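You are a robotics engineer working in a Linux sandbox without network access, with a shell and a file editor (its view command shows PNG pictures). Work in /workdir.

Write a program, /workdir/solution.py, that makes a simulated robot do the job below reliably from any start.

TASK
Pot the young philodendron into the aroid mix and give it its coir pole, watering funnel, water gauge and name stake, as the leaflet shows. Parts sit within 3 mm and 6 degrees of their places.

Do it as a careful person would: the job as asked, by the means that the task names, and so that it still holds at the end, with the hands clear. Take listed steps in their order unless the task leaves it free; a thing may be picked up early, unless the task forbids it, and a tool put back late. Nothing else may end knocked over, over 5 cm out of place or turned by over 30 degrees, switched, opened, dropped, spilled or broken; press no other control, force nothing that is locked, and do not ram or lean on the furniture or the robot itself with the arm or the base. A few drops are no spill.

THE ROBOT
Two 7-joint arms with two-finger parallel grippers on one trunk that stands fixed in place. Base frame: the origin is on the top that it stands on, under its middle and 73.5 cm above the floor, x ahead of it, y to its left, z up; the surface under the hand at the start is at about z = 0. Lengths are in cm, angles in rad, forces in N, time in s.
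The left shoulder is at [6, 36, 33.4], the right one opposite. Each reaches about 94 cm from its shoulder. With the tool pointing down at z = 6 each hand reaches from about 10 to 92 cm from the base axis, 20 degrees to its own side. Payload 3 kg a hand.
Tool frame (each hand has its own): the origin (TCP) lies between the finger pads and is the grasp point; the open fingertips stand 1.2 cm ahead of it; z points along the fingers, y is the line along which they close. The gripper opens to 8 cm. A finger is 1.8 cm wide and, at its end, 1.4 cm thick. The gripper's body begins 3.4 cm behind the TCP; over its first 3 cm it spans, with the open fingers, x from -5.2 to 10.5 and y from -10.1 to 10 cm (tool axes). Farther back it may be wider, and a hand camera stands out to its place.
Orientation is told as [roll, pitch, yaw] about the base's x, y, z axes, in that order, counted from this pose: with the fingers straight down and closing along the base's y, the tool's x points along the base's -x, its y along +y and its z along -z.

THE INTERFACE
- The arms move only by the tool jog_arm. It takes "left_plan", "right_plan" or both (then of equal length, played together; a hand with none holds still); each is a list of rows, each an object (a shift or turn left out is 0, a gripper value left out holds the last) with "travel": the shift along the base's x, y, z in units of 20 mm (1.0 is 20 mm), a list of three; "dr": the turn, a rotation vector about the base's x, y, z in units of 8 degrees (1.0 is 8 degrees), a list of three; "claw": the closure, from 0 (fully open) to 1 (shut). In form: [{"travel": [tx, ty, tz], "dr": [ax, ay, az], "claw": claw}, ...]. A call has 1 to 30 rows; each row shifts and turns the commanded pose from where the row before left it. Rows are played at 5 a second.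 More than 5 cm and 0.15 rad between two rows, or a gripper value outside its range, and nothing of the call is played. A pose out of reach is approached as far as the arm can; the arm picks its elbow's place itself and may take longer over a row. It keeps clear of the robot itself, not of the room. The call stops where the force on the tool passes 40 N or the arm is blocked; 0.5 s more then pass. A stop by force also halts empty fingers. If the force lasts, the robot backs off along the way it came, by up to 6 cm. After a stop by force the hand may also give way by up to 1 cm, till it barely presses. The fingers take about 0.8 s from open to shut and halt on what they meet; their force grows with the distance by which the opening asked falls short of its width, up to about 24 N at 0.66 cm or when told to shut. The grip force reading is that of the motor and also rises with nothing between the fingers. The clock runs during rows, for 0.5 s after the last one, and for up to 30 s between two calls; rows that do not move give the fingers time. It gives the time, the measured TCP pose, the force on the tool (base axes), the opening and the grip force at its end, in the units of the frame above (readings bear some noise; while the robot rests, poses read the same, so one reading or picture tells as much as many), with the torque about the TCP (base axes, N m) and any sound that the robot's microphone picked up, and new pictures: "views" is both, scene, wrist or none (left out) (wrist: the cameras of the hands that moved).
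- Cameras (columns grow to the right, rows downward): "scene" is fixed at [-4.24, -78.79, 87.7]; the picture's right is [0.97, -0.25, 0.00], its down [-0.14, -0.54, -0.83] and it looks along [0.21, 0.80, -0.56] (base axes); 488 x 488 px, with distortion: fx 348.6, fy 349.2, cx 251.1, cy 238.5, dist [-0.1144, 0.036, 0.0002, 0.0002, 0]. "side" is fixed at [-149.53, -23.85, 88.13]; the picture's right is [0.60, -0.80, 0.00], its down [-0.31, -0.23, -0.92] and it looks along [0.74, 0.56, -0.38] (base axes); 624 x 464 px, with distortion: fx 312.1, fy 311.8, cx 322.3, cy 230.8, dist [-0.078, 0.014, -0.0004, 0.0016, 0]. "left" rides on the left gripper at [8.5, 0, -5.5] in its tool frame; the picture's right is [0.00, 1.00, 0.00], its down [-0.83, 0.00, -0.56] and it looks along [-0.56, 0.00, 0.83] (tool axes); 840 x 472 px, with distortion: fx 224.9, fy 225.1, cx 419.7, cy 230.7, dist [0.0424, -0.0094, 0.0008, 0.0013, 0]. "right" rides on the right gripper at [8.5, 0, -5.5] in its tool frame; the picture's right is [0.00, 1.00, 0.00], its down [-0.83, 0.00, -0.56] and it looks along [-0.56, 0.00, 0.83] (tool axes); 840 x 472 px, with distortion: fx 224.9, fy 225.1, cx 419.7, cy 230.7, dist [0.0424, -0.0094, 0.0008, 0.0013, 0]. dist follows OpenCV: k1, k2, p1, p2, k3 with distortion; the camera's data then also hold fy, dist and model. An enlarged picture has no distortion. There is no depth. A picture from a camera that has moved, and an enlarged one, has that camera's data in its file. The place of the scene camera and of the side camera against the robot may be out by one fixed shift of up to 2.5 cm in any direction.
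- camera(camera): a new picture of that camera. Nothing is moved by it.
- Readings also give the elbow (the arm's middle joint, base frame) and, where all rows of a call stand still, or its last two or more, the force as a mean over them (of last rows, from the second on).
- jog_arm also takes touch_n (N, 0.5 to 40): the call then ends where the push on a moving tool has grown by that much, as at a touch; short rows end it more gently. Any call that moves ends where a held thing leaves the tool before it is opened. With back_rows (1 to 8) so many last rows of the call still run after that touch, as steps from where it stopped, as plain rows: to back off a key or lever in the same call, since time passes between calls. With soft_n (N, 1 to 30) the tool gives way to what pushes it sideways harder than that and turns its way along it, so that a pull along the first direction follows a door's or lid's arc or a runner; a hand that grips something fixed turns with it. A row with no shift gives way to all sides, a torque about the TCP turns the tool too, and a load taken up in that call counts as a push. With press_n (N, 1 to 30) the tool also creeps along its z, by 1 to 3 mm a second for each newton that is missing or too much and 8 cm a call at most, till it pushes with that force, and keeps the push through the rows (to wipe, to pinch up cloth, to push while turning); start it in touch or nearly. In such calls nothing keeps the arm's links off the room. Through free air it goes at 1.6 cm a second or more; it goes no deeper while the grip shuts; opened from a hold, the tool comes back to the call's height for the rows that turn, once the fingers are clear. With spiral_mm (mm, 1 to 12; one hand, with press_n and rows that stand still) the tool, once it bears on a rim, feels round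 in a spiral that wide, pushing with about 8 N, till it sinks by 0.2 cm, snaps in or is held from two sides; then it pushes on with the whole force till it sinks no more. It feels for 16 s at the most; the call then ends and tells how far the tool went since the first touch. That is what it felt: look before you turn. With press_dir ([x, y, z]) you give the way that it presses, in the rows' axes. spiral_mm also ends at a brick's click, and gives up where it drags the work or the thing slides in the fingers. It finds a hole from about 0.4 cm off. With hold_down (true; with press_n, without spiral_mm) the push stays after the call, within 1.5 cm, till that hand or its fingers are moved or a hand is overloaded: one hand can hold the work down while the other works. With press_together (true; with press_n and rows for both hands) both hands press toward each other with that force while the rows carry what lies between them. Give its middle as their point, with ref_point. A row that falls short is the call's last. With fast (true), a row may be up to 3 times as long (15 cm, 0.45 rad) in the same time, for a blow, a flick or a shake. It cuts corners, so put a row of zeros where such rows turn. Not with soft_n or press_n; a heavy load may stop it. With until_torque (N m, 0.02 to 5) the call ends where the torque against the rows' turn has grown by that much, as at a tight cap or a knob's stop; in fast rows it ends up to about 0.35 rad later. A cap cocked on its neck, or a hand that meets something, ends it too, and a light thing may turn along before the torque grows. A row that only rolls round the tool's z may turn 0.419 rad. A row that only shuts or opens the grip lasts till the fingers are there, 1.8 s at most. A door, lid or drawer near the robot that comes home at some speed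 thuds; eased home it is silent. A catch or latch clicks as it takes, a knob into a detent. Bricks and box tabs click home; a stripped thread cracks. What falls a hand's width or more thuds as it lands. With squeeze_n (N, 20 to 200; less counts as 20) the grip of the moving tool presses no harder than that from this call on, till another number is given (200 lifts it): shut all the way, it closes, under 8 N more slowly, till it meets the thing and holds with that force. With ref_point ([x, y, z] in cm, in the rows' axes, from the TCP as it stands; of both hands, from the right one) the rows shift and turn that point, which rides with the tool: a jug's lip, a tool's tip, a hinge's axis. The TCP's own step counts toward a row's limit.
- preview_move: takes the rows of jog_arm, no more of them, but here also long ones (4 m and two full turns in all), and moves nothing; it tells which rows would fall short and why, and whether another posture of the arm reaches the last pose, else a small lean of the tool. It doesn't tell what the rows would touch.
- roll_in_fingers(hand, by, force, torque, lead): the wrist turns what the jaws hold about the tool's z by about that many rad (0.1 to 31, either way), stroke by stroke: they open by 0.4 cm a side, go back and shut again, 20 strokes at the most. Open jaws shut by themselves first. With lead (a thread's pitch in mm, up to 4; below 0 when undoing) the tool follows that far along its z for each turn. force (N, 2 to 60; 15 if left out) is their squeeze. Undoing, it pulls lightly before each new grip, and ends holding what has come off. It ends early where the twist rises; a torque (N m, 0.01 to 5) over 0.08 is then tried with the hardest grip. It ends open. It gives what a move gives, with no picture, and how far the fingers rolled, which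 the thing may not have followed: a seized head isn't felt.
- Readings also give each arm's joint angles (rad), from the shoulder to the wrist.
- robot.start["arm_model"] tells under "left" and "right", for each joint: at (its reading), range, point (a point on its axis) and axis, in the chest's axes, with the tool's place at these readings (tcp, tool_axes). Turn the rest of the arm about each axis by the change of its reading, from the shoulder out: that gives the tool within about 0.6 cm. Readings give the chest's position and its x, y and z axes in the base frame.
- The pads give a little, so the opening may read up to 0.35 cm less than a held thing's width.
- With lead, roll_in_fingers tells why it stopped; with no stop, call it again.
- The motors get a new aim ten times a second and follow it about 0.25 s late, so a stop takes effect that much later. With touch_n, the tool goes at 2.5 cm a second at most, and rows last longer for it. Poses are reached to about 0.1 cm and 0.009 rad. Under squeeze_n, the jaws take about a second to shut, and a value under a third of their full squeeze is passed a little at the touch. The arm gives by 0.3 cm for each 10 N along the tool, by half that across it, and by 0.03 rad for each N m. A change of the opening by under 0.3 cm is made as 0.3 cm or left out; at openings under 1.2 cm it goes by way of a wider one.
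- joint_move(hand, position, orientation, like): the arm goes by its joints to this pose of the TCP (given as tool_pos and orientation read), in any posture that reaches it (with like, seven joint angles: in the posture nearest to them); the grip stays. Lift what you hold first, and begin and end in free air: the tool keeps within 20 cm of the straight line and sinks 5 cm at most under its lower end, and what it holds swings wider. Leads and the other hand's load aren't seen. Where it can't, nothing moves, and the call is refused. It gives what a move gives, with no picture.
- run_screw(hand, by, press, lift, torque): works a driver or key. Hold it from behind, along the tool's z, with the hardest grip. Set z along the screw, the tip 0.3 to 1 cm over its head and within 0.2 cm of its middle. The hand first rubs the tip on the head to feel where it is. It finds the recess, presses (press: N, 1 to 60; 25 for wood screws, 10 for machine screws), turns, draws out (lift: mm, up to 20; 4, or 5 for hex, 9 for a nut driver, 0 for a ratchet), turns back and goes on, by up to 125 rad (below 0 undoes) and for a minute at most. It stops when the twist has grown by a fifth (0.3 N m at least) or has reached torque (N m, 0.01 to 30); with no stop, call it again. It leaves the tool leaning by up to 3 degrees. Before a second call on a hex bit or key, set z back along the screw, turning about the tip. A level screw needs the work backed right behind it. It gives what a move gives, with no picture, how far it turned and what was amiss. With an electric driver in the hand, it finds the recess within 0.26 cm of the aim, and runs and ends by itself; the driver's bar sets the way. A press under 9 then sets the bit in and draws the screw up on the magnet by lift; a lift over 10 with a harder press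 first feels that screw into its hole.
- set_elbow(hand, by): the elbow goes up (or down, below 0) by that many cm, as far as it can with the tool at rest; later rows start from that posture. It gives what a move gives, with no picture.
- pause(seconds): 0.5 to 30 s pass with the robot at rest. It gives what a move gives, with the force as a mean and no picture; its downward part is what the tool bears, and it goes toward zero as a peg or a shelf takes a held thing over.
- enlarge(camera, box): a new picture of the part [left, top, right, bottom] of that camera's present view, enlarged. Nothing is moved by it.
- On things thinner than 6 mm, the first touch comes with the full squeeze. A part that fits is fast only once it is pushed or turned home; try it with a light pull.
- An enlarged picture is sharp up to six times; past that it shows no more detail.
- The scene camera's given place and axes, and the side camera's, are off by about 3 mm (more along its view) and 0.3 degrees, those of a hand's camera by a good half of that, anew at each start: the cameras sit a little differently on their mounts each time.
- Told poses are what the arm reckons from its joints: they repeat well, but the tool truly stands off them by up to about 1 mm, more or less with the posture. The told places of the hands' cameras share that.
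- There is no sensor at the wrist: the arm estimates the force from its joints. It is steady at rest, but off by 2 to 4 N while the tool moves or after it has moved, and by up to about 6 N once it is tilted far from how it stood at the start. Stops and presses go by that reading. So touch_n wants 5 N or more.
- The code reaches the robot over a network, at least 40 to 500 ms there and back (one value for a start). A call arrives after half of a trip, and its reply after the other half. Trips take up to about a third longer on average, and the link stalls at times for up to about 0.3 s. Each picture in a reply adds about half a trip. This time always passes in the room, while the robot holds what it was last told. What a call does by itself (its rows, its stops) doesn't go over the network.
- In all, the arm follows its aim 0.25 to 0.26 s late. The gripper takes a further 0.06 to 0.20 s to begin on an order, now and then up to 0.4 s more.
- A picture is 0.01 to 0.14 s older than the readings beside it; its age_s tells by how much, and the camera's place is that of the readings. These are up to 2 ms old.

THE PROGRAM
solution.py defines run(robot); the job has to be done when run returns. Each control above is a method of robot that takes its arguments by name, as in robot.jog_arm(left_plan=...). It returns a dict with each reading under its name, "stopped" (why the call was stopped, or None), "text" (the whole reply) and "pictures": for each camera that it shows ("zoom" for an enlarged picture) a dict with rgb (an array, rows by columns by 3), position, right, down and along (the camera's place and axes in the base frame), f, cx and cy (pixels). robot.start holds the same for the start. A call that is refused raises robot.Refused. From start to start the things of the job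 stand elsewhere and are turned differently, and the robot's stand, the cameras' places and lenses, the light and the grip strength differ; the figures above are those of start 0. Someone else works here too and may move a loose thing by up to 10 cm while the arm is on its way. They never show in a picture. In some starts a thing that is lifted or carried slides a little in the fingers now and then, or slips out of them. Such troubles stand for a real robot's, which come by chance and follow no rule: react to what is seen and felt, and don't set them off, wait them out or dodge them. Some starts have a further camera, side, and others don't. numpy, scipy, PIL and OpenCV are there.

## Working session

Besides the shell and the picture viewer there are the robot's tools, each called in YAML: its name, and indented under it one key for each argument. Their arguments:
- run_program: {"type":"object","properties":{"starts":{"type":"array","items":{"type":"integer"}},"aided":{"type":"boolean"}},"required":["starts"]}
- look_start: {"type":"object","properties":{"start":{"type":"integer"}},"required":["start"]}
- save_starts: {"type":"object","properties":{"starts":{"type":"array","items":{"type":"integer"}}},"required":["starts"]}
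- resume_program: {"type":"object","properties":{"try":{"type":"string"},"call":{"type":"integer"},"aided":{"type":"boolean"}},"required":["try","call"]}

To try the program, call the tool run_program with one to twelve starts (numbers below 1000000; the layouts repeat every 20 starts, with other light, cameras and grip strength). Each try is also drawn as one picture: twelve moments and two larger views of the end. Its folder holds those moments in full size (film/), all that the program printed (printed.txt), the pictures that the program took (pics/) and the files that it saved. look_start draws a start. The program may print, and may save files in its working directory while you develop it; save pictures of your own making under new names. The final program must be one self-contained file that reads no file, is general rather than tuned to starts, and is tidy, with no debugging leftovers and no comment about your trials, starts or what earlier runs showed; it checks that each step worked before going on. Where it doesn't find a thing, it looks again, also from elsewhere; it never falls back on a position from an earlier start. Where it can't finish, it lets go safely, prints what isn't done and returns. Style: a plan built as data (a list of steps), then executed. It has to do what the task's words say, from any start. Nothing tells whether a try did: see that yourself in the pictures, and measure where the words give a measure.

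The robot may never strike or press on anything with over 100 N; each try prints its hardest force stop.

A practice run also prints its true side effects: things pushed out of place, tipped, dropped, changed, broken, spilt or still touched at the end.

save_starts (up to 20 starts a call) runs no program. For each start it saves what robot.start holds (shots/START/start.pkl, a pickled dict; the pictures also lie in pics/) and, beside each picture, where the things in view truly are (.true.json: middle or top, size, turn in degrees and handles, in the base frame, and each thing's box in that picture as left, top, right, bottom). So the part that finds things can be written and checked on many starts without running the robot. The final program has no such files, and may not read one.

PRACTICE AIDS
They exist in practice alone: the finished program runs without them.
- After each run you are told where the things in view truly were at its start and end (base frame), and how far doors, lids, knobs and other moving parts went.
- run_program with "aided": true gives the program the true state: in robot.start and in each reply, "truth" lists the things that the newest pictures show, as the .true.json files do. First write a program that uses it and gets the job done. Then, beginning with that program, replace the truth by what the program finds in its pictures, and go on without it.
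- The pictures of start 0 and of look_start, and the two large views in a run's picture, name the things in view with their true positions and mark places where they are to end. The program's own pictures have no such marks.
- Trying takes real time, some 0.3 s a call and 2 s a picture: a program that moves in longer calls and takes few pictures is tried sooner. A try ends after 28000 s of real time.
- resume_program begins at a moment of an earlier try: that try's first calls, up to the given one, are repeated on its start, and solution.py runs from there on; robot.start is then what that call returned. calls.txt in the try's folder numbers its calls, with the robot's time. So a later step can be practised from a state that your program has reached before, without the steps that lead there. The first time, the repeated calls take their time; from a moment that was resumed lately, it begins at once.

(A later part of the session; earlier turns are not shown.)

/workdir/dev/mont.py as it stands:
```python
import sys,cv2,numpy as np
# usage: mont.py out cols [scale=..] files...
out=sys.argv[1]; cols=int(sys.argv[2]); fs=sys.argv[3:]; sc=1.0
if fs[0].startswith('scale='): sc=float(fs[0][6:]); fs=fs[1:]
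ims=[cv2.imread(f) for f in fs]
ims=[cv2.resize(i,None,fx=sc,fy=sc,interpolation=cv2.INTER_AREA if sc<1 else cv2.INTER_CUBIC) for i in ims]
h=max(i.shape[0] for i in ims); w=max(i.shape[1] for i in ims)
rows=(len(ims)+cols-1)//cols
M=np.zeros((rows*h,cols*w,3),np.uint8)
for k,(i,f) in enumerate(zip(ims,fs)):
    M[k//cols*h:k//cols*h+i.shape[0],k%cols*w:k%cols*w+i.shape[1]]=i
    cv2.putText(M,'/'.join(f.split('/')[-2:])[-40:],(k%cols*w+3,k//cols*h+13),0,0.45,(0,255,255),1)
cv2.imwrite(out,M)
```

run_program:
  starts: [0,1,3,4,5,6]
  aided: true

```text
start 0: the program ran to its end; ended at 583 s after 317 calls; force stops 1, the hardest at 40 N; side effects: none; picture: runs/019_start0/film.png
truly, at the start (base frame, cm): young philodendron middle [38.5, 20.4, 8.5], turned 165.0 degrees; coir pole section middle [36.5, -17.2, 5.4], turned 131.0 degrees; coir pole section middle [48.5, -24.5, 5.4], turned 71.0 degrees; coir pole section middle [49.0, -4.8, 5.4], turned -92.0 degrees; watering funnel middle [38.8, -30.0, 3.3], turned -170.0 degrees; water gauge middle [48.5, 39.6, 4.8], turned -157.0 degrees; bamboo name stake middle [43.1, 33.5, 4.9], turned -90.0 degrees; leaflet middle [66.2, 7.3, 13.3], turned -91.0 degrees; glazed planter middle [35.0, 3.5, 6.4], turned -90.0 degrees; work board middle [36.2, 3.5, 1.8], turned -90.0 degrees
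truly, at the end (base frame, cm): young philodendron middle [30.1, 3.8, 14.1], turned -90.0 degrees; coir pole section middle [38.4, 3.5, 21.4], turned 129.0 degrees; coir pole section middle [38.5, 3.5, 28.4], turned 70.0 degrees; coir pole section middle [38.4, 3.5, 14.4], turned -77.0 degrees; watering funnel middle [38.8, -30.0, 3.3], turned -170.0 degrees; water gauge middle [36.5, -1.3, 10.6], turned -156.0 degrees; bamboo name stake middle [36.2, 8.2, 10.1], turned -90.0 degrees
[312 p50] funnel on the pole: the left hand was stopped: stopped in row 4 (left hand): the force on the tool passed its limit at 40 N (the readings are from after the stop); the commanded pose is now the measured one
[315 p50] funnel on the pole: the right hand was stopped: it fell short of its goal
[315 p50] Stopped: funnel on the pole did not work. Not done: funnel on the pole.
[317 p50] t 582.8 cpu 44

start 1: the program ran to its end; ended at 421 s after 257 calls; force stops 0; side effects: none; picture: runs/019_start1/film.png
truly, at the start (base frame, cm): young philodendron middle [31.9, 11.8, 8.5], turned 131.0 degrees; coir pole section middle [50.7, -14.9, 5.4], turned 141.0 degrees; coir pole section middle [48.8, -35.4, 5.4], turned 96.0 degrees; coir pole section middle [47.9, -27.5, 5.4], turned -80.0 degrees; watering funnel middle [29.8, -46.4, 3.3], turned -129.0 degrees; water gauge middle [42.0, 25.0, 4.8], turned -133.0 degrees; bamboo name stake middle [43.1, 18.5, 4.9], turned -90.0 degrees; leaflet middle [65.6, -12.7, 13.3], turned -88.0 degrees; glazed planter middle [35.0, -11.5, 6.4], turned -90.0 degrees; work board middle [36.2, -11.5, 1.8], turned -90.0 degrees
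truly, at the end (base frame, cm): young philodendron middle [30.0, -11.2, 14.1], turned -89.0 degrees; coir pole section middle [38.4, -11.5, 14.4], turned 171.0 degrees; coir pole section middle [38.4, -11.5, 28.4], turned 97.0 degrees; coir pole section middle [38.4, -11.5, 21.4], turned -80.0 degrees; watering funnel middle [38.4, -11.5, 33.3], turned -129.0 degrees; water gauge middle [36.6, -16.3, 10.6], turned 153.0 degrees; bamboo name stake middle [36.1, -6.8, 10.1], turned -90.0 degrees
[257 p52] t 420.6 cpu 45

start 3: the program ran to its end; ended at 182 s after 81 calls; force stops 0; side effects: none; picture: runs/019_start3/film.png
truly, at the start (base frame, cm): young philodendron middle [35.5, 21.1, 8.5], turned -88.0 degrees; coir pole section middle [34.0, -11.8, 5.4], turned -117.0 degrees; coir pole section middle [25.3, -29.7, 5.4], turned -21.0 degrees; coir pole section middle [44.8, -15.1, 5.4], turned -92.0 degrees; watering funnel middle [41.1, -28.1, 3.3], turned -152.0 degrees; water gauge middle [46.7, 17.0, 4.8], turned -168.0 degrees; bamboo name stake middle [38.1, 33.5, 4.9], turned -90.0 degrees; leaflet middle [60.1, 13.0, 13.3], turned -89.0 degrees; glazed planter middle [30.0, 3.5, 6.4], turned -90.0 degrees
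truly, at the end (base frame, cm): young philodendron middle [25.1, 3.7, 14.1], turned -88.0 degrees; coir pole section middle [34.0, -11.8, 5.4], turned -117.0 degrees; coir pole section middle [25.3, -29.7, 5.4], turned -21.0 degrees; coir pole section middle [44.8, -15.1, 5.4], turned -92.0 degrees; watering funnel middle [41.1, -28.1, 3.3], turned -152.0 degrees; water gauge middle [46.7, 17.0, 4.8], turned -168.0 degrees; bamboo name stake middle [38.1, 33.5, 4.9], turned -90.0 degrees
[67 p13] water gauge in the ring: it is no longer where it was
[78 p15] water gauge in the ring: it is no longer where it was
[79 p15] Stopped: water gauge in the ring did not work. Not done: water gauge in the ring, name stake in the slot, first pole section, second pole section, third pole section, funnel on the pole.
[81 p15] t 181.6 cpu 21

start 4: the program ran to its end; ended at 437 s after 257 calls; force stops 0; side effects: none; picture: runs/019_start4/film.png
truly, at the start (base frame, cm): young philodendron middle [46.4, 13.9, 8.5], turned 1.0 degrees; coir pole section middle [32.9, -17.0, 5.4], turned -77.0 degrees; coir pole section middle [33.8, -25.2, 5.4], turned 16.0 degrees; coir pole section middle [42.0, -17.9, 5.4], turned 78.0 degrees; watering funnel middle [45.6, -37.3, 3.3], turned 95.0 degrees; water gauge middle [33.4, 36.5, 4.8], turned -26.0 degrees; bamboo name stake middle [43.1, 28.5, 4.9], turned -90.0 degrees; leaflet middle [64.4, 0.0, 13.3], turned -90.0 degrees; glazed planter middle [35.0, -1.5, 6.4], turned -90.0 degrees; work board middle [36.2, -1.5, 1.8], turned -90.0 degrees
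truly, at the end (base frame, cm): young philodendron middle [30.1, -1.2, 14.1], turned -91.0 degrees; coir pole section middle [38.3, -1.4, 21.4], turned -76.0 degrees; coir pole section middle [38.3, -1.4, 28.4], turned 17.0 degrees; coir pole section middle [38.3, -1.5, 14.4], turned 122.0 degrees; watering funnel middle [38.4, -1.4, 33.3], turned 96.0 degrees; water gauge middle [36.5, -6.3, 10.6], turned -26.0 degrees; bamboo name stake middle [36.1, 3.2, 10.1], turned -90.0 degrees
[257 p52] t 437.1 cpu 46

start 5: the program ran to its end; ended at 463 s after 274 calls; force stops 0; side effects: none; picture: runs/019_start5/film.png
truly, at the start (base frame, cm): young philodendron middle [30.6, 25.5, 8.5], turned 103.0 degrees; coir pole section middle [31.7, -11.1, 5.4], turned -11.0 degrees; coir pole section middle [26.1, -33.3, 5.4], turned -114.0 degrees; coir pole section middle [45.7, 5.4, 5.4], turned 119.0 degrees; watering funnel middle [40.1, -20.5, 3.3], turned 174.0 degrees; water gauge middle [30.9, 36.7, 4.8], turned -40.0 degrees; bamboo name stake middle [38.1, 33.5, 4.9], turned -90.0 degrees; leaflet middle [61.0, 6.4, 13.3], turned -90.0 degrees; glazed planter middle [29.9, 3.5, 6.4], turned -90.0 degrees; work board middle [31.2, 3.5, 1.8], turned -90.0 degrees
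truly, at the end (base frame, cm): young philodendron middle [25.1, 3.9, 14.1], turned -91.0 degrees; coir pole section middle [33.4, 3.6, 21.4], turned -11.0 degrees; coir pole section middle [33.5, 3.6, 28.4], turned -115.0 degrees; coir pole section middle [33.4, 3.5, 14.4], turned 149.0 degrees; watering funnel middle [33.5, 3.5, 33.3], turned 173.0 degrees; water gauge middle [31.6, -1.3, 10.6], turned -130.0 degrees; bamboo name stake middle [31.2, 8.3, 10.1], turned -90.0 degrees
[236 p47] funnel on the pole: it is no longer where it was
[274 p54] t 462.9 cpu 50

start 6: the program ran to its end; ended at 478 s after 290 calls; force stops 0; side effects: none; picture: runs/019_start6/film.png
truly, at the start (base frame, cm): young philodendron middle [31.6, 25.4, 8.5], turned -109.0 degrees; coir pole section middle [37.6, -15.0, 5.4], turned -110.0 degrees; coir pole section middle [31.7, -27.0, 5.4], turned -177.0 degrees; coir pole section middle [49.6, -15.5, 5.4], turned -43.0 degrees; watering funnel middle [42.7, -29.3, 3.3], turned -134.0 degrees; water gauge middle [36.8, 36.7, 4.8], turned 123.0 degrees; bamboo name stake middle [43.1, 33.5, 4.9], turned -90.0 degrees; leaflet middle [65.7, 3.4, 13.3], turned -93.0 degrees; glazed planter middle [35.0, 3.5, 6.4], turned -90.0 degrees; work board middle [36.2, 3.5, 1.8], turned -90.0 degrees
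truly, at the end (base frame, cm): young philodendron middle [30.1, 3.8, 14.1], turned -90.0 degrees; coir pole section middle [38.4, 3.5, 21.4], turned -110.0 degrees; coir pole section middle [38.5, 3.5, 28.4], turned -177.0 degrees; coir pole section middle [38.4, 3.5, 14.4], turned -28.0 degrees; watering funnel middle [38.5, 3.5, 33.3], turned -134.0 degrees; water gauge middle [36.6, -1.4, 10.6], turned 109.0 degrees; bamboo name stake middle [36.2, 8.2, 10.1], turned -91.0 degrees
[19 p4] plant in its pocket: it is no longer where it was
[290 p54] t 478.0 cpu 49
```

```bash
cd /workdir; tail -32 runs/019_start0/log.txt | cut -c1-230; echo; grep -n -A40 "GRASP.*gauge" runs/019_start3/log.txt | head -44 | cut -c1-200; for r in runs/019*; do echo $r; grep LOWER $r/log.txt | cut -d' ' -f4- | tr '\n' ';'; echo; done
```

```text
[297 p48] jog r 1 [38.43  3.51 32.9 ] [-0.5 10.  -0.5] e [-0.04 -0.07  0.01] w 4.14 F [0.5, 0.4, 0.6] 
[298 p48] jog r 22 [38.42  3.58 30.11] [-0.4 10.  -0.5] e [-0.05  0.    0.12] w 4.14 F [0.7, 0.2, 1.4] 
[298 p48] LOWER pole True calls 4 [ 0.04  0.02 -0.21]
[299 p48] jog r 2 [38.42  3.58 30.11] [-0.4 10.  -0.5] e [-0.05  0.    0.12] w 5.66 F [0.6, 0.2, 0.1] 
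[300 p48] jog r 8 [39.48  3.55 35.97] [-0.3 10.  -0.5] e [-0.05 -0.07  0.07] w 5.66 F [1.1, -0.9, -0.5] 
[302 p49]     confirm pole section 0.38 [38.18  3.53 23.94] tilt 2
[302 p49]     confirm pole section 0.38 [38.18  3.53 23.94] tilt 2
[302 p49] SIGHT pole True [38.18  3.53 23.94] err [-0.17  0.01  0.03] tilt 2.0/0
[303 p49] jog r 1 [39.47  3.53 37.46] [-0.4 10.  -0.5] e [-0.06 -0.09  0.06] w 5.66 F [1.6, -0.2, -1.7] 
[304 p49] jog r 10 [ 45.93 -19.51  37.42] [ 0. 34.  0.] e [-0.06 -0.03  0.02] w 5.66 F [0.4, 0.2, 0.5] 
[305 p49] jog r 5 [ 45.97 -19.46  30.01] [-0.1 34.   0. ] e [-0.02  0.02  0.01] w 5.66 F [1.2, -0.2, -0.1] 
[306 p49] jog r 2 [ 45.97 -19.47  30.01] [-0.1 34.   0. ] e [-0.02  0.01  0.01] w 7.99 F [1.1, -0.2, 0.3] 
[308 p50]     confirm funnel 0.62 [ 38.8  -29.9    0.89] tilt 0
[308 p50] stock 0.9s 
      funnel [ 38.8  -29.9    3.29] err [-0.    0.1  -0.01] tilt 0.0/0 
      block [29.95 33.46  2.17]  
      holder [42.95 33.5   2.17] 
[308 p50] GRASP 2.7s right funnel (1, array([ 38.89, -29.9 ,   5.93]), array([ 0., 15.,  0.]), array([38.68,  3.49, 35.96]), array([ 0., 17., -1.]))
[308 p50] GRASP 3.4s left funnel (0, array([ 38.8 , -29.9 ,   2.74]), array([  0.,  -5., -15.]), array([38.48,  3.5 , 32.78]), array([ -0.,  -3., -16.]))
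[309 p50] jog r 5 [ 46.   -19.49  38.07] [-0.1 33.9 -0.1] e [ 0.01 -0.01  0.07] w 7.99 F [1.6, 0.1, -1.4] 
[310 p50] jog r 12 [ 37.97 -48.02  38.11] [-0.2 -0.4  0.1] e [-0.03 -0.02  0.11] w 7.99 F [0.9, -0.1, -0.5] 
[311 p50] jog l 27 [ 38.61 -29.24  38.04] [ -1.8  -6.2 -15.6] e [0.32 0.53 0.04] w 1.63 F [-3.2, 28.1, 1.5] 
[312 p50] jog l 12 [ 38.62 -29.55  36.42] [ -4.8  -7.2 -15.9] e [ 0.33  0.22 27.7 ] w 1.63 F [0.1, -1.6, -0.2] stopped in row 4 (left hand): the force on the tool passed its limit at 40 
[312 p50] PRINT funnel on the pole: the left hand was stopped: stopped in row 4 (left hand): the force on the tool passed its limit at 40 N (the readings are from after the stop); the commanded pose is now the measured one
[313 p50] jog l 1 [ 38.63 -29.44  38.09] [ -4.4  -7.1 -15.7] e [0.01 0.11 0.09] w 1.63 F [-0.3, 0.1, 0.5] 
[314 p50] jog l 27 [38.09 48.05 38.08] [0.7 0.2 0. ] e [0.09 0.05 0.08] w 1.63 F [-0.3, -0.3, 0.9] 
[315 p50] jog r 12 [ 45.84 -20.3   37.41] [-0.1 34.3 -0.2] e [-0.15 -0.82 -0.59] w 7.99 F [0.6, -1.3, 0.7] 
[315 p50] PRINT funnel on the pole: the right hand was stopped: it fell short of its goal
[315 p50] PRINT Stopped: funnel on the pole did not work. Not done: funnel on the pole.
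[316 p50] jog r 1 [ 45.8  -20.33  38.  ] [ 0.  34.3 -0.2] e [-0.04 -0.03  0.  ] w 7.99 F [1.1, -0.2, -0.5] 
[317 p50] jog r 11 [ 38.03 -48.05  38.  ] [0.2 0.1 0.1] e [ 0.03 -0.05  0.  ] w 7.99 F [0.8, 0.4, 0.8] 
[317 p50] PRINT t 582.8 cpu 44

115:[62 p12] GRASP 2.1s left gauge (0, array([46.25, 17.35,  5.13]), array([-37.,  -0.,  16.]), array([31.5 , -1.21, 13.09]), array([ 0., 20.,  0.]))
116:[62 p12] GRASP 2.2s right gauge (0, array([46.25, 17.35,  5.13]), array([-33.,  11.,  84.]), array([31.5 , -1.21, 13.09]), array([ -0., -15., 120.]))
117-[63 p12] jog l 16 [45.11 20.62 30.05] [-37.5  -0.3  15.4] e [-0.15 -0.24  0.05] w 7.98 F [-1.1, -0.1, -0.8] 
118-[64 p12] jog l 9 [45.11 20.62  9.92] [-37.6  -0.3  15.3] e [-0.15 -0.24  0.02] w 7.98 F [-0.4, -0.3, -0.3] 
119-[65 p12] jog l 2 [45.09 20.62  9.92] [-37.5  -0.2  15.3] e [-0.17 -0.24  0.02] w 3.98 F [-0.5, -0.5, -0.3] 
120-[67 p13]     confirm water gauge 0.01 [49.24 14.35  0.36] tilt 42
121-[67 p13]     confirm water gauge 0.05 [51.1  13.81  0.37] tilt 42
122-[67 p13] SIGHT gauge False [49.35 14.43  0.36] err [ 0.76 -0.79 -1.53] tilt 41.8/0
123-[67 p13] PRINT water gauge in the ring: it is no longer where it was
124-[68 p13] jog l 9 [44.13 24.08 14.7 ] [-37.5  -0.3  15.4] e [-0.14 -0.29  0.03] w 3.98 F [-0.4, -1.3, -0.5] 
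125-[69 p13] jog l 7 [44.13 24.12 30.06] [-37.3  -0.3  15.5] e [-0.14 -0.25  0.06] w 3.98 F [-1.2, -0.8, -0.6] 
126-[70 p13] jog l 16 [40.83 26.24 30.05] [-0.3 34.2 -0.3] e [-0.07 -0.35  0.05] w 3.98 F [-0.8, -0.4, 1.3] 
127-[71 p13] jog l 2 [40.83 26.24 30.04] [-0.3 34.2 -0.3] e [-0.07 -0.35  0.04] w 7.98 F [-0.7, -0.6, 1.3] 
128-[73 p14]     confirm water gauge 0.17 [46.9  16.74 -0.  ] tilt 0
129-[73 p14]     confirm water gauge 0.17 [46.89 16.74 -0.  ] tilt 0
130-[73 p14]     confirm water gauge 0.18 [49.18 14.48  0.35] tilt 40
131-[73 p14] stock 1.3s 
132-      gauge [47.49 16.16  3.24] err [ 0.72 -0.77 -1.45] tilt 39.6/0 
133-      pole [ 25.2  -29.75   5.33] err [-0.1  -0.05 -0.  ] tilt 0.0/0 
134-      funnel [ 41.03 -28.18   3.29] err [-0.07 -0.08 -0.  ] tilt 0.0/0 
135-      block [24.85 33.5   2.17]  
136-      holder [37.85 33.45  2.17] 
137:[73 p14] GRASP 2.0s left gauge (0, array([46.29, 17.36,  5.28]), array([-36.,  -3.,  18.]), array([31.5 , -1.21, 13.09]), array([ 0., 15.,  0.]))
138:[73 p14] GRASP 2.4s right gauge (0, array([46.29, 17.36,  5.28]), array([ 40.,   8., 240.]), array([31.5 , -1.21, 13.09]), array([ 0., 15.,  0.]))
139-[74 p14] jog l 17 [44.97 20.33 30.03] [-35.8  -2.8  17.3] e [-0.05 -0.3   0.03] w 7.98 F [-0.1, 0.5, -0.5] 
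140-[75 p14] jog l 9 [45.02 20.3  10.24] [-35.9  -2.8  17.2] e [ 0.   -0.33  0.1 ] w 7.98 F [-0.4, -0.1, 0.0] 
141-[76 p14] jog l 2 [45.   20.3  10.24] [-35.8  -2.7  17.2] e [-0.02 -0.33  0.1 ] w 3.98 F [-0.4, -0.2, 0.0] 
142-[78 p15]     confirm water gauge 0.01 [49.03 14.54  0.35] tilt 40
143-[78 p15]     confirm water gauge 0.04 [51.04 14.05  0.35] tilt 40
144-[78 p15] SIGHT gauge False [49.18 14.48  0.35] err [ 0.72 -0.77 -1.45] tilt 39.6/0
145-[78 p15] PRINT water gauge in the ring: it is no longer where it was
146-[79 p15] jog l 8 [43.7  23.55 15.06] [-35.8  -2.8  17.3] e [-0.05 -0.36  0.06] w 3.98 F [-1.6, -0.4, 0.2] 
147-[79 p15] PRINT Stopped: water gauge in the ring did not work. Not done: water gauge in the ring, name stake in the slot, first pole section, second pole section, third pole section, funnel on the 
148-[80 p15] jog l 10 [43.64 23.56 38.1 ] [-35.7  -2.8  17.3] e [-0.11 -0.35  0.1 ] w 3.98 F [-1.1, -1.5, -0.8] 
149-[81 p15] jog l 11 [37.94 47.66 38.14] [ 0.  -0.1 -0.2] e [-0.06 -0.34  0.14] w 3.98 F [-0.9, -0.4, 0.3] 
150-[81 p15] PRINT t 181.6 cpu 21
runs/019_start0
philodendron True calls 4 [ 0.03 -0.02 -0.02];gauge True calls 4 [ 0.01 -0.01 -0.07];stake False calls 28 [ 0.1  -0.26  2.92];stake True calls 4 [-0.03  0.06 -0.08];pole False calls 28 [-0.08  0.11  1.66];pole True calls 4 [-0.02  0.03 -0.1 ];pole True calls 10 [-0.03 -0.1   0.38];pole True calls 4 [ 0.04  0.02 -0.21];
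runs/019_start1
philodendron True calls 4 [-0.02 -0.03 -0.05];gauge True calls 4 [ 0.04 -0.04 -0.06];stake True calls 4 [ 0.02  0.   -0.03];pole True calls 4 [ 0.03 -0.02 -0.03];pole True calls 4 [ 0.04  0.04 -0.07];pole True calls 4 [ 0.   -0.02 -0.07];funnel True calls 4 [ 0.05  0.04 -0.03];
runs/019_start3
philodendron True calls 4 [-0.02 -0.04 -0.04];
runs/019_start4
philodendron True calls 4 [ 0.01 -0.07 -0.04];gauge True calls 4 [ 0.02 -0.02 -0.09];stake True calls 4 [ 0.02  0.02 -0.07];pole True calls 4 [ 0.05 -0.   -0.11];pole True calls 4 [-0.02 -0.   -0.1 ];pole True calls 4 [ 0.08  0.08 -0.11];funnel True calls 4 [ 0.05 -0.02 -0.02];
runs/019_start5
philodendron True calls 4 [-0.07  0.    0.  ];gauge True calls 4 [-0.01 -0.04 -0.06];stake True calls 4 [ 0.03 -0.07 -0.03];pole True calls 4 [-0.02 -0.02 -0.02];pole True calls 4 [ 0.01  0.02 -0.17];pole True calls 4 [ 0.07  0.   -0.06];funnel True calls 4 [ 0.02 -0.01 -0.13];
runs/019_start6
philodendron True calls 4 [ 0.02 -0.09 -0.05];gauge True calls 4 [ 0.07 -0.06 -0.07];stake True calls 12 [ 0.02  0.06 -0.02];pole True calls 12 [ 0.03 -0.05 -0.09];pole True calls 4 [ 0.02  0.11 -0.13];pole True calls 4 [ 0.02  0.08 -0.11];funnel True calls 4 [ 0.02 -0.02 -0.13];
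```

```bash
cd /workdir; python dev/mont.py view/a.png 3 scale=0.6 runs/019_start3/d01[0-5]*.png runs/019_start0/d050*.png; ls runs/019_start0/film
```

```text
00_0s.png
01_31s.png
02_60s.png
03_85s.png
04_119s.png
05_150s.png
06_192s.png
07_239s.png
08_301s.png
09_374s.png
10_470s.png
11_583s.png
```

View /workdir/view/a.png

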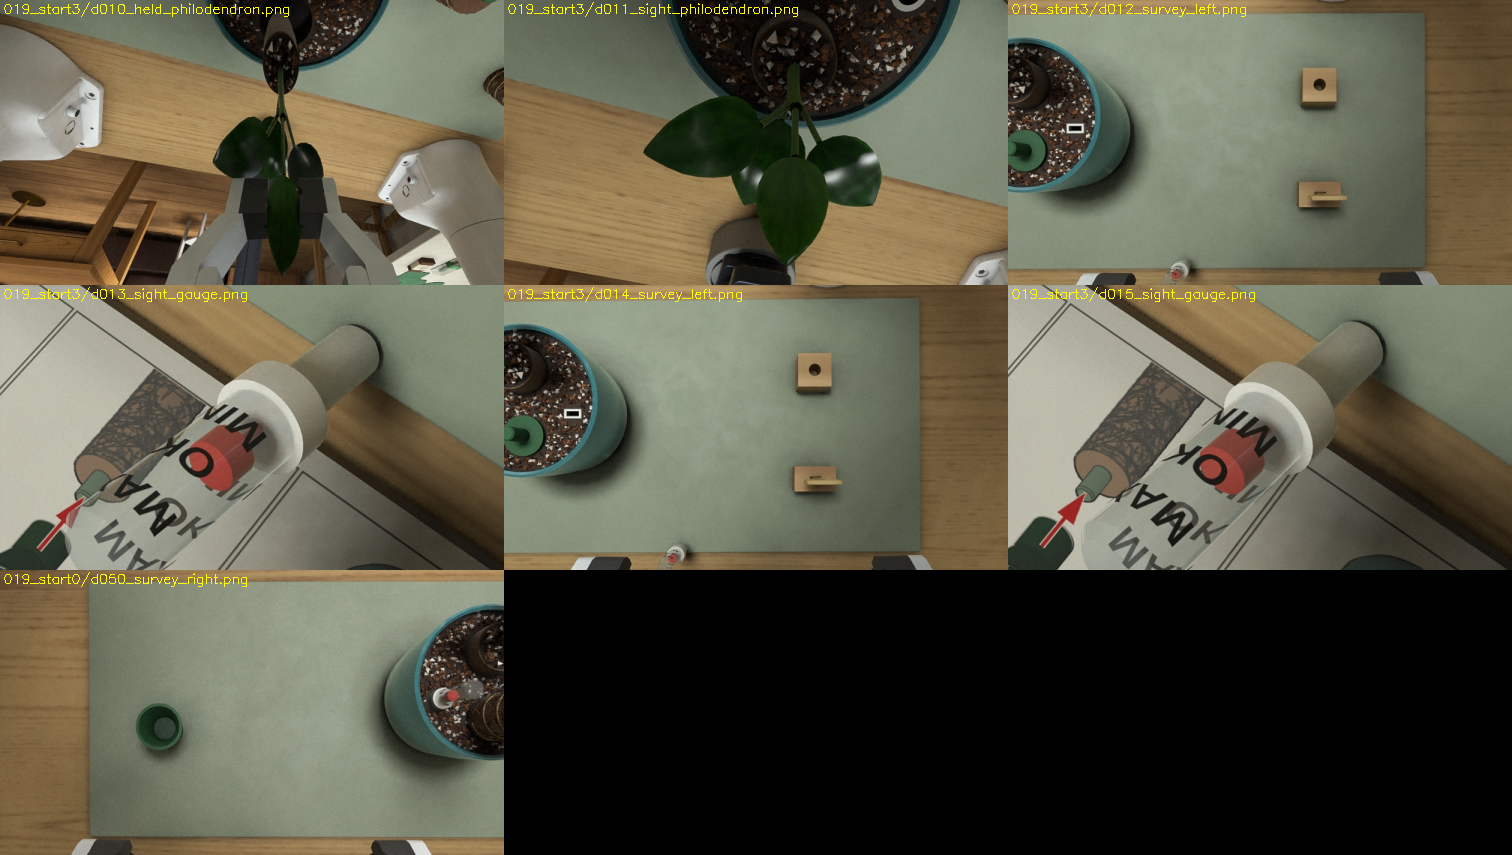

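```bash
cd /workdir; awk '/GRASP.*stake/{f=1} f' runs/019_start0/log.txt | grep -E "SIGHT|HELD|held fit|stopped|LOWER|>>" | cut -c1-150 | head -64; awk '/GRASP.*stake/{f=1} f' runs/019_start6/log.txt | grep -E "SIGHT|HELD|held fit|stopped|LOWER|>>" | cut -c1-150 | head -26
```

```text
[90 p18] SIGHT stake True [43.31 33.4   1.29] err [ 0.21 -0.1  -0.06] tilt 0.0/2 yaw -89.9/-90.0
[93 p19] SIGHT stake True [43.32 33.56  1.29] err [ 0.22  0.06 -0.06] tilt 0.0/2 yaw -89.2/-90.0
[96 p20] SIGHT stake True [43.29 33.46  1.29] err [ 0.19 -0.04 -0.06] tilt 0.0/2 yaw -90.2/-90.0
[104 p21] SIGHT planter True [35.07  3.4   0.97] err [ 0.07 -0.1   0.07] tilt 0.0/0 yaw -90.1/-90.0
[106 p22]     held fit 0.80 foot [0.2  0.   0.01] swing 0.7 before err [ 0.   -0.08 -0.02] tilt 0.2/0 yaw -89.8/-90.0
[106 p22] HELD err [ 0.   -0.08 -0.02] tilt 0.2/0 yaw -89.8/-90.0
[111 p22] jog l 28 [36.22  8.52 15.59] [-0.5 45.4 89.4] e [-0.08  0.15  3.19] w 0.41 F [-1.1, -1.1, 1.2] stopped in row 8 (left hand): the force on th
[115 p22] jog l 28 [36.37  8.45 15.73] [ 0.  44.8 90.3] e [ 0.04 -0.04  3.24] w 0.41 F [0.4, -1.6, -0.2] stopped in row 7 (left hand): the force on th
[119 p22] jog l 28 [36.3   8.62 15.62] [ 0.  45.3 90.1] e [-0.08 -0.03  3.08] w 0.41 F [-0.7, -1.1, 1.0] stopped in row 9 (left hand): the force on th
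[123 p22] jog l 28 [36.22  8.4  15.68] [ 0.  45.3 90.1] e [0.01 0.02 3.15] w 0.41 F [-0.2, -1.6, -0.3] stopped in row 7 (left hand): the force on the 
[127 p22] jog l 28 [36.46  8.53 15.71] [ 0.  45.3 90.1] e [ 0.04 -0.06  3.19] w 0.41 F [-0.4, -1.3, 0.0] stopped in row 7 (left hand): the force on th
[131 p22] jog l 28 [36.11  8.56 15.6 ] [ 0.  45.3 90. ] e [0.03 0.02 3.15] w 0.41 F [0.0, -1.4, -0.8] stopped in row 8 (left hand): the force on the t
[135 p22] jog l 28 [36.38  8.23 15.72] [ 0.  45.3 89.6] e [-0.03 -0.03  3.22] w 0.41 F [-0.2, -0.6, -0.4] stopped in row 8 (left hand): the force on t
[135 p22] LOWER stake False calls 28 [ 0.1  -0.26  2.92]
[141 p23] SIGHT planter True [35.06  3.41  0.98] err [ 0.06 -0.09  0.08] tilt 0.0/0 yaw -90.1/-90.0
[143 p24]     held fit 0.77 foot [0.21 0.   0.02] swing 0.8 before err [ 0.03 -0.09 -0.06] tilt 0.1/0 yaw -90.0/-90.0
[143 p24] HELD err [ 0.03 -0.09 -0.06] tilt 0.1/0 yaw -90.0/-90.0
[148 p24] jog l 28 [36.24  8.57 12.72] [ 0.1 45.3 90.1] e [-0.08  0.04  0.22] w 0.41 F [-2.3, -0.5, 1.2] stopped in row 27 (left hand): the force on t
[148 p24] LOWER stake True calls 4 [-0.03  0.06 -0.08]
[152 p25] SIGHT stake True [36.36  8.02  6.47] err [ 0.11 -0.13 -0.08] tilt 1.3/0 yaw -89.9/-90.0
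[167 p28] SIGHT pole True [49.03 -4.74  0.91] err [0.03 0.06 0.01] tilt 0.0/0
[170 p29] SIGHT pole True [48.99 -4.77  0.88] err [-0.01  0.03 -0.02] tilt 0.0/0
[173 p30] SIGHT pole True [49.04 -4.76  0.87] err [ 0.04  0.04 -0.03] tilt 0.0/0
[181 p31] SIGHT planter True [35.    3.52  0.93] err [-0.    0.02  0.03] tilt 0.0/0 yaw -89.9/-90.0
[183 p32]     held fit 0.59 foot [0.   0.   0.05] swing 0.0 before err [-0.06  0.03 -0.04] tilt 0.3/0
[183 p32] HELD err [-0.07  0.02 -0.09] tilt 0.2/0
[188 p32] jog r 22 [38.38  3.57 17.77] [ 0.1 14.9 30.3] e [-0.08  0.15  1.94] w 4.14 F [0.1, 0.1, -0.6] stopped in row 10 (right hand): the force on t
[192 p32] jog r 22 [38.48  3.57 17.86] [ 0.1 14.9 29.8] e [-0.   -0.04  2.01] w 4.14 F [-0.1, 0.3, 1.0] stopped in row 10 (right hand): the force on t
[196 p32] jog r 22 [38.39  3.51 17.82] [ 0.7 15.1 29.9] e [-0.03  0.08  1.98] w 4.14 F [0.5, -0.2, -0.6] stopped in row 11 (right hand): the force on 
[200 p32] jog r 22 [38.52  3.5  17.89] [ 0.4 15.  30.4] e [ 0.03 -0.05  1.96] w 4.14 F [0.4, 1.1, 0.7] stopped in row 10 (right hand): the force on th
[204 p32] jog r 22 [38.48  3.67 17.89] [ 0.3 15.1 29.9] e [ 0.05 -0.07  2.03] w 4.14 F [-0.1, -0.5, 2.1] stopped in row 10 (right hand): the force on 
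[208 p32] jog r 22 [38.42  3.44 17.91] [ 0.4 14.5 30.4] e [0.01 0.11 2.  ] w 4.14 F [-0.9, 0.7, 0.8] stopped in row 11 (right hand): the force on the 
[212 p32] jog r 22 [38.36  3.66 17.82] [ 0.2 15.2 29.8] e [ 0.07 -0.14  1.88] w 4.14 F [1.9, -0.4, 1.5] stopped in row 11 (right hand): the force on t
[212 p32] LOWER pole False calls 28 [-0.08  0.11  1.66]
[218 p33] SIGHT planter True [34.99  3.52  0.91] err [-0.01  0.02  0.01] tilt 0.0/0 yaw -90.0/-90.0
[220 p34]     held fit 0.60 foot [0.03 0.   0.01] swing 0.3 before err [-0.07  0.02 -0.09] tilt 0.4/0
[220 p34] HELD err [-0.08  0.02 -0.09] tilt 0.1/0
[225 p34] jog r 22 [38.42  3.58 16.04] [ 0.2 14.6 30.1] e [-0.09  0.05  0.26] w 4.14 F [1.3, 0.4, 0.8] stopped in row 22 (right hand): the force on th
[225 p34] LOWER pole True calls 4 [-0.02  0.03 -0.1 ]
[229 p35] SIGHT pole True [38.33  3.51  9.97] err [-0.04  0.01  0.07] tilt 0.4/0
[239 p37] SIGHT pole True [ 36.56 -17.17   0.89] err [ 0.06  0.03 -0.01] tilt 0.0/0
[242 p38] SIGHT pole True [ 36.55 -17.17   0.87] err [ 0.05  0.03 -0.03] tilt 0.0/0
[245 p39] SIGHT pole True [ 36.59 -17.19   0.87] err [ 0.09  0.01 -0.03] tilt 0.0/0
[252 p40] SIGHT pole True [38.35  3.56  9.98] err [-0.02  0.06  0.08] tilt 0.4/0
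[254 p41]     held fit 0.34 foot [-0.15  0.    1.31] swing 2.3 before err [0.07 0.06 1.96] tilt 0.6/2
[254 p41] HELD err [-0.17 -0.08  0.64] tilt 1.8/2
[259 p41] jog r 22 [38.87  3.86 25.06] [ 0.2 12.8 30. ] e [0.03 0.09 0.87] w 4.07 F [1.2, -0.7, 1.9] stopped in row 19 (right hand): the force on the 
[260 p41] jog r 12 [38.89  3.84 25.01] [ 0.3 12.8 30. ] e [ 0.02 -0.02  0.87] w 4.07 F [1.1, -0.3, 0.6] stopped in row 7 (right hand): the force on th
[264 p41] jog r 22 [38.83  3.75 24.97] [ 0.3 12.7 30. ] e [ 0.01 -0.    0.78] w 4.07 F [0.4, -0.2, 1.6] stopped in row 19 (right hand): the force on t
[265 p41] jog r 11 [38.82  3.7  24.92] [ 0.3 12.8 30. ] e [-0.01 -0.05  0.78] w 4.07 F [0.5, -0.3, 0.0] stopped in row 7 (right hand): the force on th
[265 p41] LOWER pole True calls 10 [-0.03 -0.1   0.38]
[269 p42] SIGHT pole True [38.33  3.46 17.06] err [-0.04 -0.02  0.16] tilt 0.5/0
[279 p44] SIGHT pole True [ 48.5  -24.46   0.89] err [-0.    0.04 -0.01] tilt 0.0/0
[282 p45] SIGHT pole True [ 48.51 -24.48   0.88] err [ 0.01  0.02 -0.02] tilt 0.0/0
[285 p46] SIGHT pole True [ 48.5  -24.48   0.86] err [ 0.    0.02 -0.04] tilt 0.0/0
[291 p47] SIGHT pole True [38.29  3.51 17.04] err [-0.08  0.03  0.14] tilt 0.5/0
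[293 p48]     held fit 0.54 foot [0.04 0.   0.06] swing 0.5 before err [-0.04  0.11 -0.07] tilt 0.1/1
[293 p48] HELD err [-0.06  0.11 -0.12] tilt 0.5/1
[298 p48] LOWER pole True calls 4 [ 0.04  0.02 -0.21]
[302 p49] SIGHT pole True [38.18  3.53 23.94] err [-0.17  0.01  0.03] tilt 2.0/0
[312 p50] jog l 12 [ 38.62 -29.55  36.42] [ -4.8  -7.2 -15.9] e [ 0.33  0.22 27.7 ] w 1.63 F [0.1, -1.6, -0.2] stopped in row 4 (left hand): the force
[312 p50] PRINT funnel on the pole: the left hand was stopped: stopped in row 4 (left hand): the force on the tool passed its limit at 40 N (the readi
[315 p50] PRINT funnel on the pole: the right hand was stopped: it fell short of its goal
[102 p20] SIGHT stake True [43.21 33.4   1.29] err [ 0.11 -0.1  -0.06] tilt 0.0/2 yaw -90.1/-90.0
[105 p21] SIGHT stake True [43.2  33.41  1.29] err [ 0.1  -0.09 -0.06] tilt 0.0/2 yaw -90.1/-90.0
[108 p22] SIGHT stake True [43.18 33.44  1.3 ] err [ 0.08 -0.06 -0.05] tilt 0.0/2 yaw -89.9/-90.0
[116 p23] SIGHT planter True [34.94  3.43  0.93] err [-0.06 -0.07  0.03] tilt 0.0/0 yaw -90.4/-90.0
[118 p24]     held fit 0.77 foot [ 0.15  0.   -0.02] swing 0.3 before err [-0.02 -0.04  0.04] tilt 0.1/0 yaw -90.2/-91.0
[118 p24] HELD err [-0.02 -0.04  0.04] tilt 0.1/0 yaw -90.2/-91.0
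[123 p24] jog l 28 [36.2   8.42 15.52] [-0.5 49.8 88.4] e [0.03 0.01 3.09] w 0.41 F [-0.4, -0.1, -0.1] stopped in row 8 (left hand): the force on the 
[127 p24] jog l 28 [36.07  8.36 15.52] [-0.5 49.8 88.9] e [-0.01 -0.04  3.12] w 0.41 F [0.4, -1.2, 0.0] stopped in row 7 (left hand): the force on the
[131 p24] jog l 28 [36.2   8.48 12.66] [ 0.1 49.8 89.1] e [ 0.03 -0.01  0.27] w 0.41 F [1.2, -2.5, 2.1] stopped in row 27 (left hand): the force on th
[131 p24] LOWER stake True calls 12 [ 0.02  0.06 -0.02]
[135 p25] SIGHT stake True [36.02  8.29  6.59] err [-0.12  0.05  0.04] tilt 1.3/0 yaw -91.2/-91.0
[150 p28] SIGHT pole True [ 49.64 -15.5    0.89] err [ 0.04  0.   -0.01] tilt 0.0/0
[153 p29] SIGHT pole True [ 49.63 -15.53   0.88] err [ 0.03 -0.03 -0.02] tilt 0.0/0
[156 p30] SIGHT pole True [ 49.62 -15.51   0.88] err [ 0.02 -0.01 -0.02] tilt 0.0/0
[163 p31] SIGHT planter True [35.04  3.5   0.93] err [0.04 0.   0.03] tilt 0.0/0 yaw -89.6/-90.0
[165 p32]     held fit 0.52 foot [0.05 0.   0.06] swing 0.1 before err [ 0.03 -0.   -0.04] tilt 0.1/0
[165 p32] HELD err [-0.01 -0.03 -0.09] tilt 0.1/0
[170 p32] jog r 22 [38.33  3.49 17.88] [-0.3 15.  29.5] e [-0.16 -0.1   2.01] w 4.14 F [1.5, 2.4, 0.1] stopped in row 10 (right hand): the force on th
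[174 p32] jog r 22 [38.42  3.52 17.94] [-0.3 15.  29.5] e [0.   0.05 2.  ] w 4.14 F [1.0, 0.5, 1.0] stopped in row 10 (right hand): the force on the t
[178 p32] jog r 22 [38.42  3.45 16.14] [ 0. 15. 30.] e [0.02 0.08 0.25] w 4.14 F [0.4, 0.9, 1.6] stopped in row 22 (right hand): the force on the tool
[178 p32] LOWER pole True calls 12 [ 0.03 -0.05 -0.09]
[182 p33] SIGHT pole True [38.35  3.47  9.95] err [-0.03 -0.04  0.05] tilt 0.2/0
[192 p35] SIGHT pole True [ 37.65 -15.03   0.91] err [ 0.05 -0.03  0.01] tilt 0.0/0
[195 p36] SIGHT pole True [ 37.65 -15.05   0.89] err [ 0.05 -0.05 -0.01] tilt 0.0/0
[198 p37] SIGHT pole True [ 37.65 -15.05   0.86] err [ 0.05 -0.05 -0.04] tilt 0.0/0
[205 p38] SIGHT pole True [38.44  3.47  9.97] err [ 0.05 -0.04  0.07] tilt 0.2/0
```

```bash
cd /workdir; ls; ls dev dev/src; wc -l dev/src/*; cat dev/build.sh; cat dev/ed.py; cat dev/src/1_geometry.py
```

```text
__pycache__
dev
pics
runs
shots
solution.py
start0
view
dev:
base.py
build.sh
cal.pkl
cal_old.pkl
col.pkl
data.py
ed.py
fake.py
geo.py
joint.py
layouts.pkl
m0.npy
mont.py
src
t_blocks.py
t_cal.py
t_col.py
t_col2.py
t_det.py
t_f.py
t_hand.py
t_hand2.py
t_hand3.py
t_ik.py
t_joint1.py
t_joint2.py
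t_pad.py
t_par.py
t_parts.py
t_ph.py
t_place.py
t_plan.py
t_s2.py
t_self.py
t_sight.py
t_stem.py

dev/src:
1_geometry.py
2_shapes.py
3_vision.py
4_hand.py
5_bench.py
6_scout.py
7_job.py
old
x_exp.py
x_spy.py
     90 dev/src/1_geometry.py
    200 dev/src/2_shapes.py
    340 dev/src/3_vision.py
    240 dev/src/4_hand.py
    170 dev/src/5_bench.py
    141 dev/src/6_scout.py
    142 dev/src/7_job.py
      0 dev/src/old
     14 dev/src/x_exp.py
     87 dev/src/x_spy.py
   1424 total
#!/bin/bash
cd /workdir/dev/src
if [ "$1" = final ]; then cat [1-9]_*.py > /workdir/solution.py; else cat [1-9]_*.py x_spy.py $1 > /workdir/solution.py; fi
python -m py_compile /workdir/solution.py && wc -l /workdir/solution.py
def edit(p,*pairs):
    p='/workdir/dev/src/'+p; s=open(p).read()
    for a,b in pairs:
        assert s.count(a)==1,(p,a,s.count(a)); s=s.replace(a,b)
    open(p,'w').write(s)
"""Pots a young philodendron and fits its water gauge, name stake, coir pole and funnel.

Lengths are in cm and angles in rad. A pose is a 4 x 4 matrix; a stance is the tool's
[x, y, z, roll, pitch, yaw], with the yaw counted on past half a turn as the wrist does.
"""
import copy
import math
from collections import namedtuple

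import cv2
import numpy as np
from scipy.spatial.transform import Rotation

DEG = math.pi / 180
FINGERS_DOWN = np.diag([-1.0, 1.0, -1.0, 1.0])


class Trouble(Exception):
    """A try at a step did not work out."""


# ---------------------------------------------------------------- geometry

def pose(x=0.0, y=0.0, z=0.0, roll=0.0, pitch=0.0, yaw=0.0):
    matrix = np.eye(4)
    matrix[:3, :3] = Rotation.from_euler('xyz', [roll, pitch, yaw]).as_matrix()
    matrix[:3, 3] = x, y, z
    return matrix


def nudge(step):
    """The pose of a shift and a rotation vector."""
    matrix = np.eye(4)
    matrix[:3, :3] = cv2.Rodrigues(np.array(step[3:], float))[0]
    matrix[:3, 3] = step[:3]
    return matrix


def inverse(matrix):
    return np.linalg.inv(matrix)


def moved(matrix, points):
    """Points carried by a pose, or by each of a stack of poses."""
    return points @ np.swapaxes(matrix[..., :3, :3], -1, -2) + matrix[..., None, :3, 3]


def tilt(matrix):
    return math.acos(np.clip(matrix[2, 2], -1, 1))


def heading(matrix):
    return math.atan2(matrix[1, 0] - matrix[0, 1], matrix[0, 0] + matrix[1, 1])


def wrapped(angle, around=0.0):
    return (angle - around + math.pi) % math.tau - math.pi + around


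def apart(a, b):
    return float(np.linalg.norm(a[:3, 3] - b[:3, 3]))


def tool_poses(stances):
    stances = np.atleast_2d(stances)
    matrices = np.tile(np.eye(4), (len(stances), 1, 1))
    matrices[:, :3, :3] = Rotation.from_euler('xyz', stances[:, 3:]).as_matrix()
    matrices[:, :3, 3] = stances[:, :3]
    return matrices @ FINGERS_DOWN


def gulf(a, b):
    """The largest difference between two stances, a turn counted at 10 cm from its axis."""
    return (np.abs(a - b) * (1, 1, 1, 10, 10, 10)).max()


def raised(stance, by):
    return stance + np.array([0, 0, by, 0, 0, 0])


def backed(stance, by):
    """The stance drawn back along the fingers."""
    return stance - np.r_[by * tool_poses(stance)[0, :3, 2], 0, 0, 0]


def lattice(low, high, spacing):
    """Points on the faces of a box."""
    axes = [np.linspace(a, b, max(2, math.ceil((b - a) / spacing) + 1)) for a, b in zip(low, high)]
    points = np.stack(np.meshgrid(*axes), -1).reshape(-1, 3)
    return points[(np.isclose(points, low) | np.isclose(points, high)).any(1)]wc: dev/src/old: Is a directory
```

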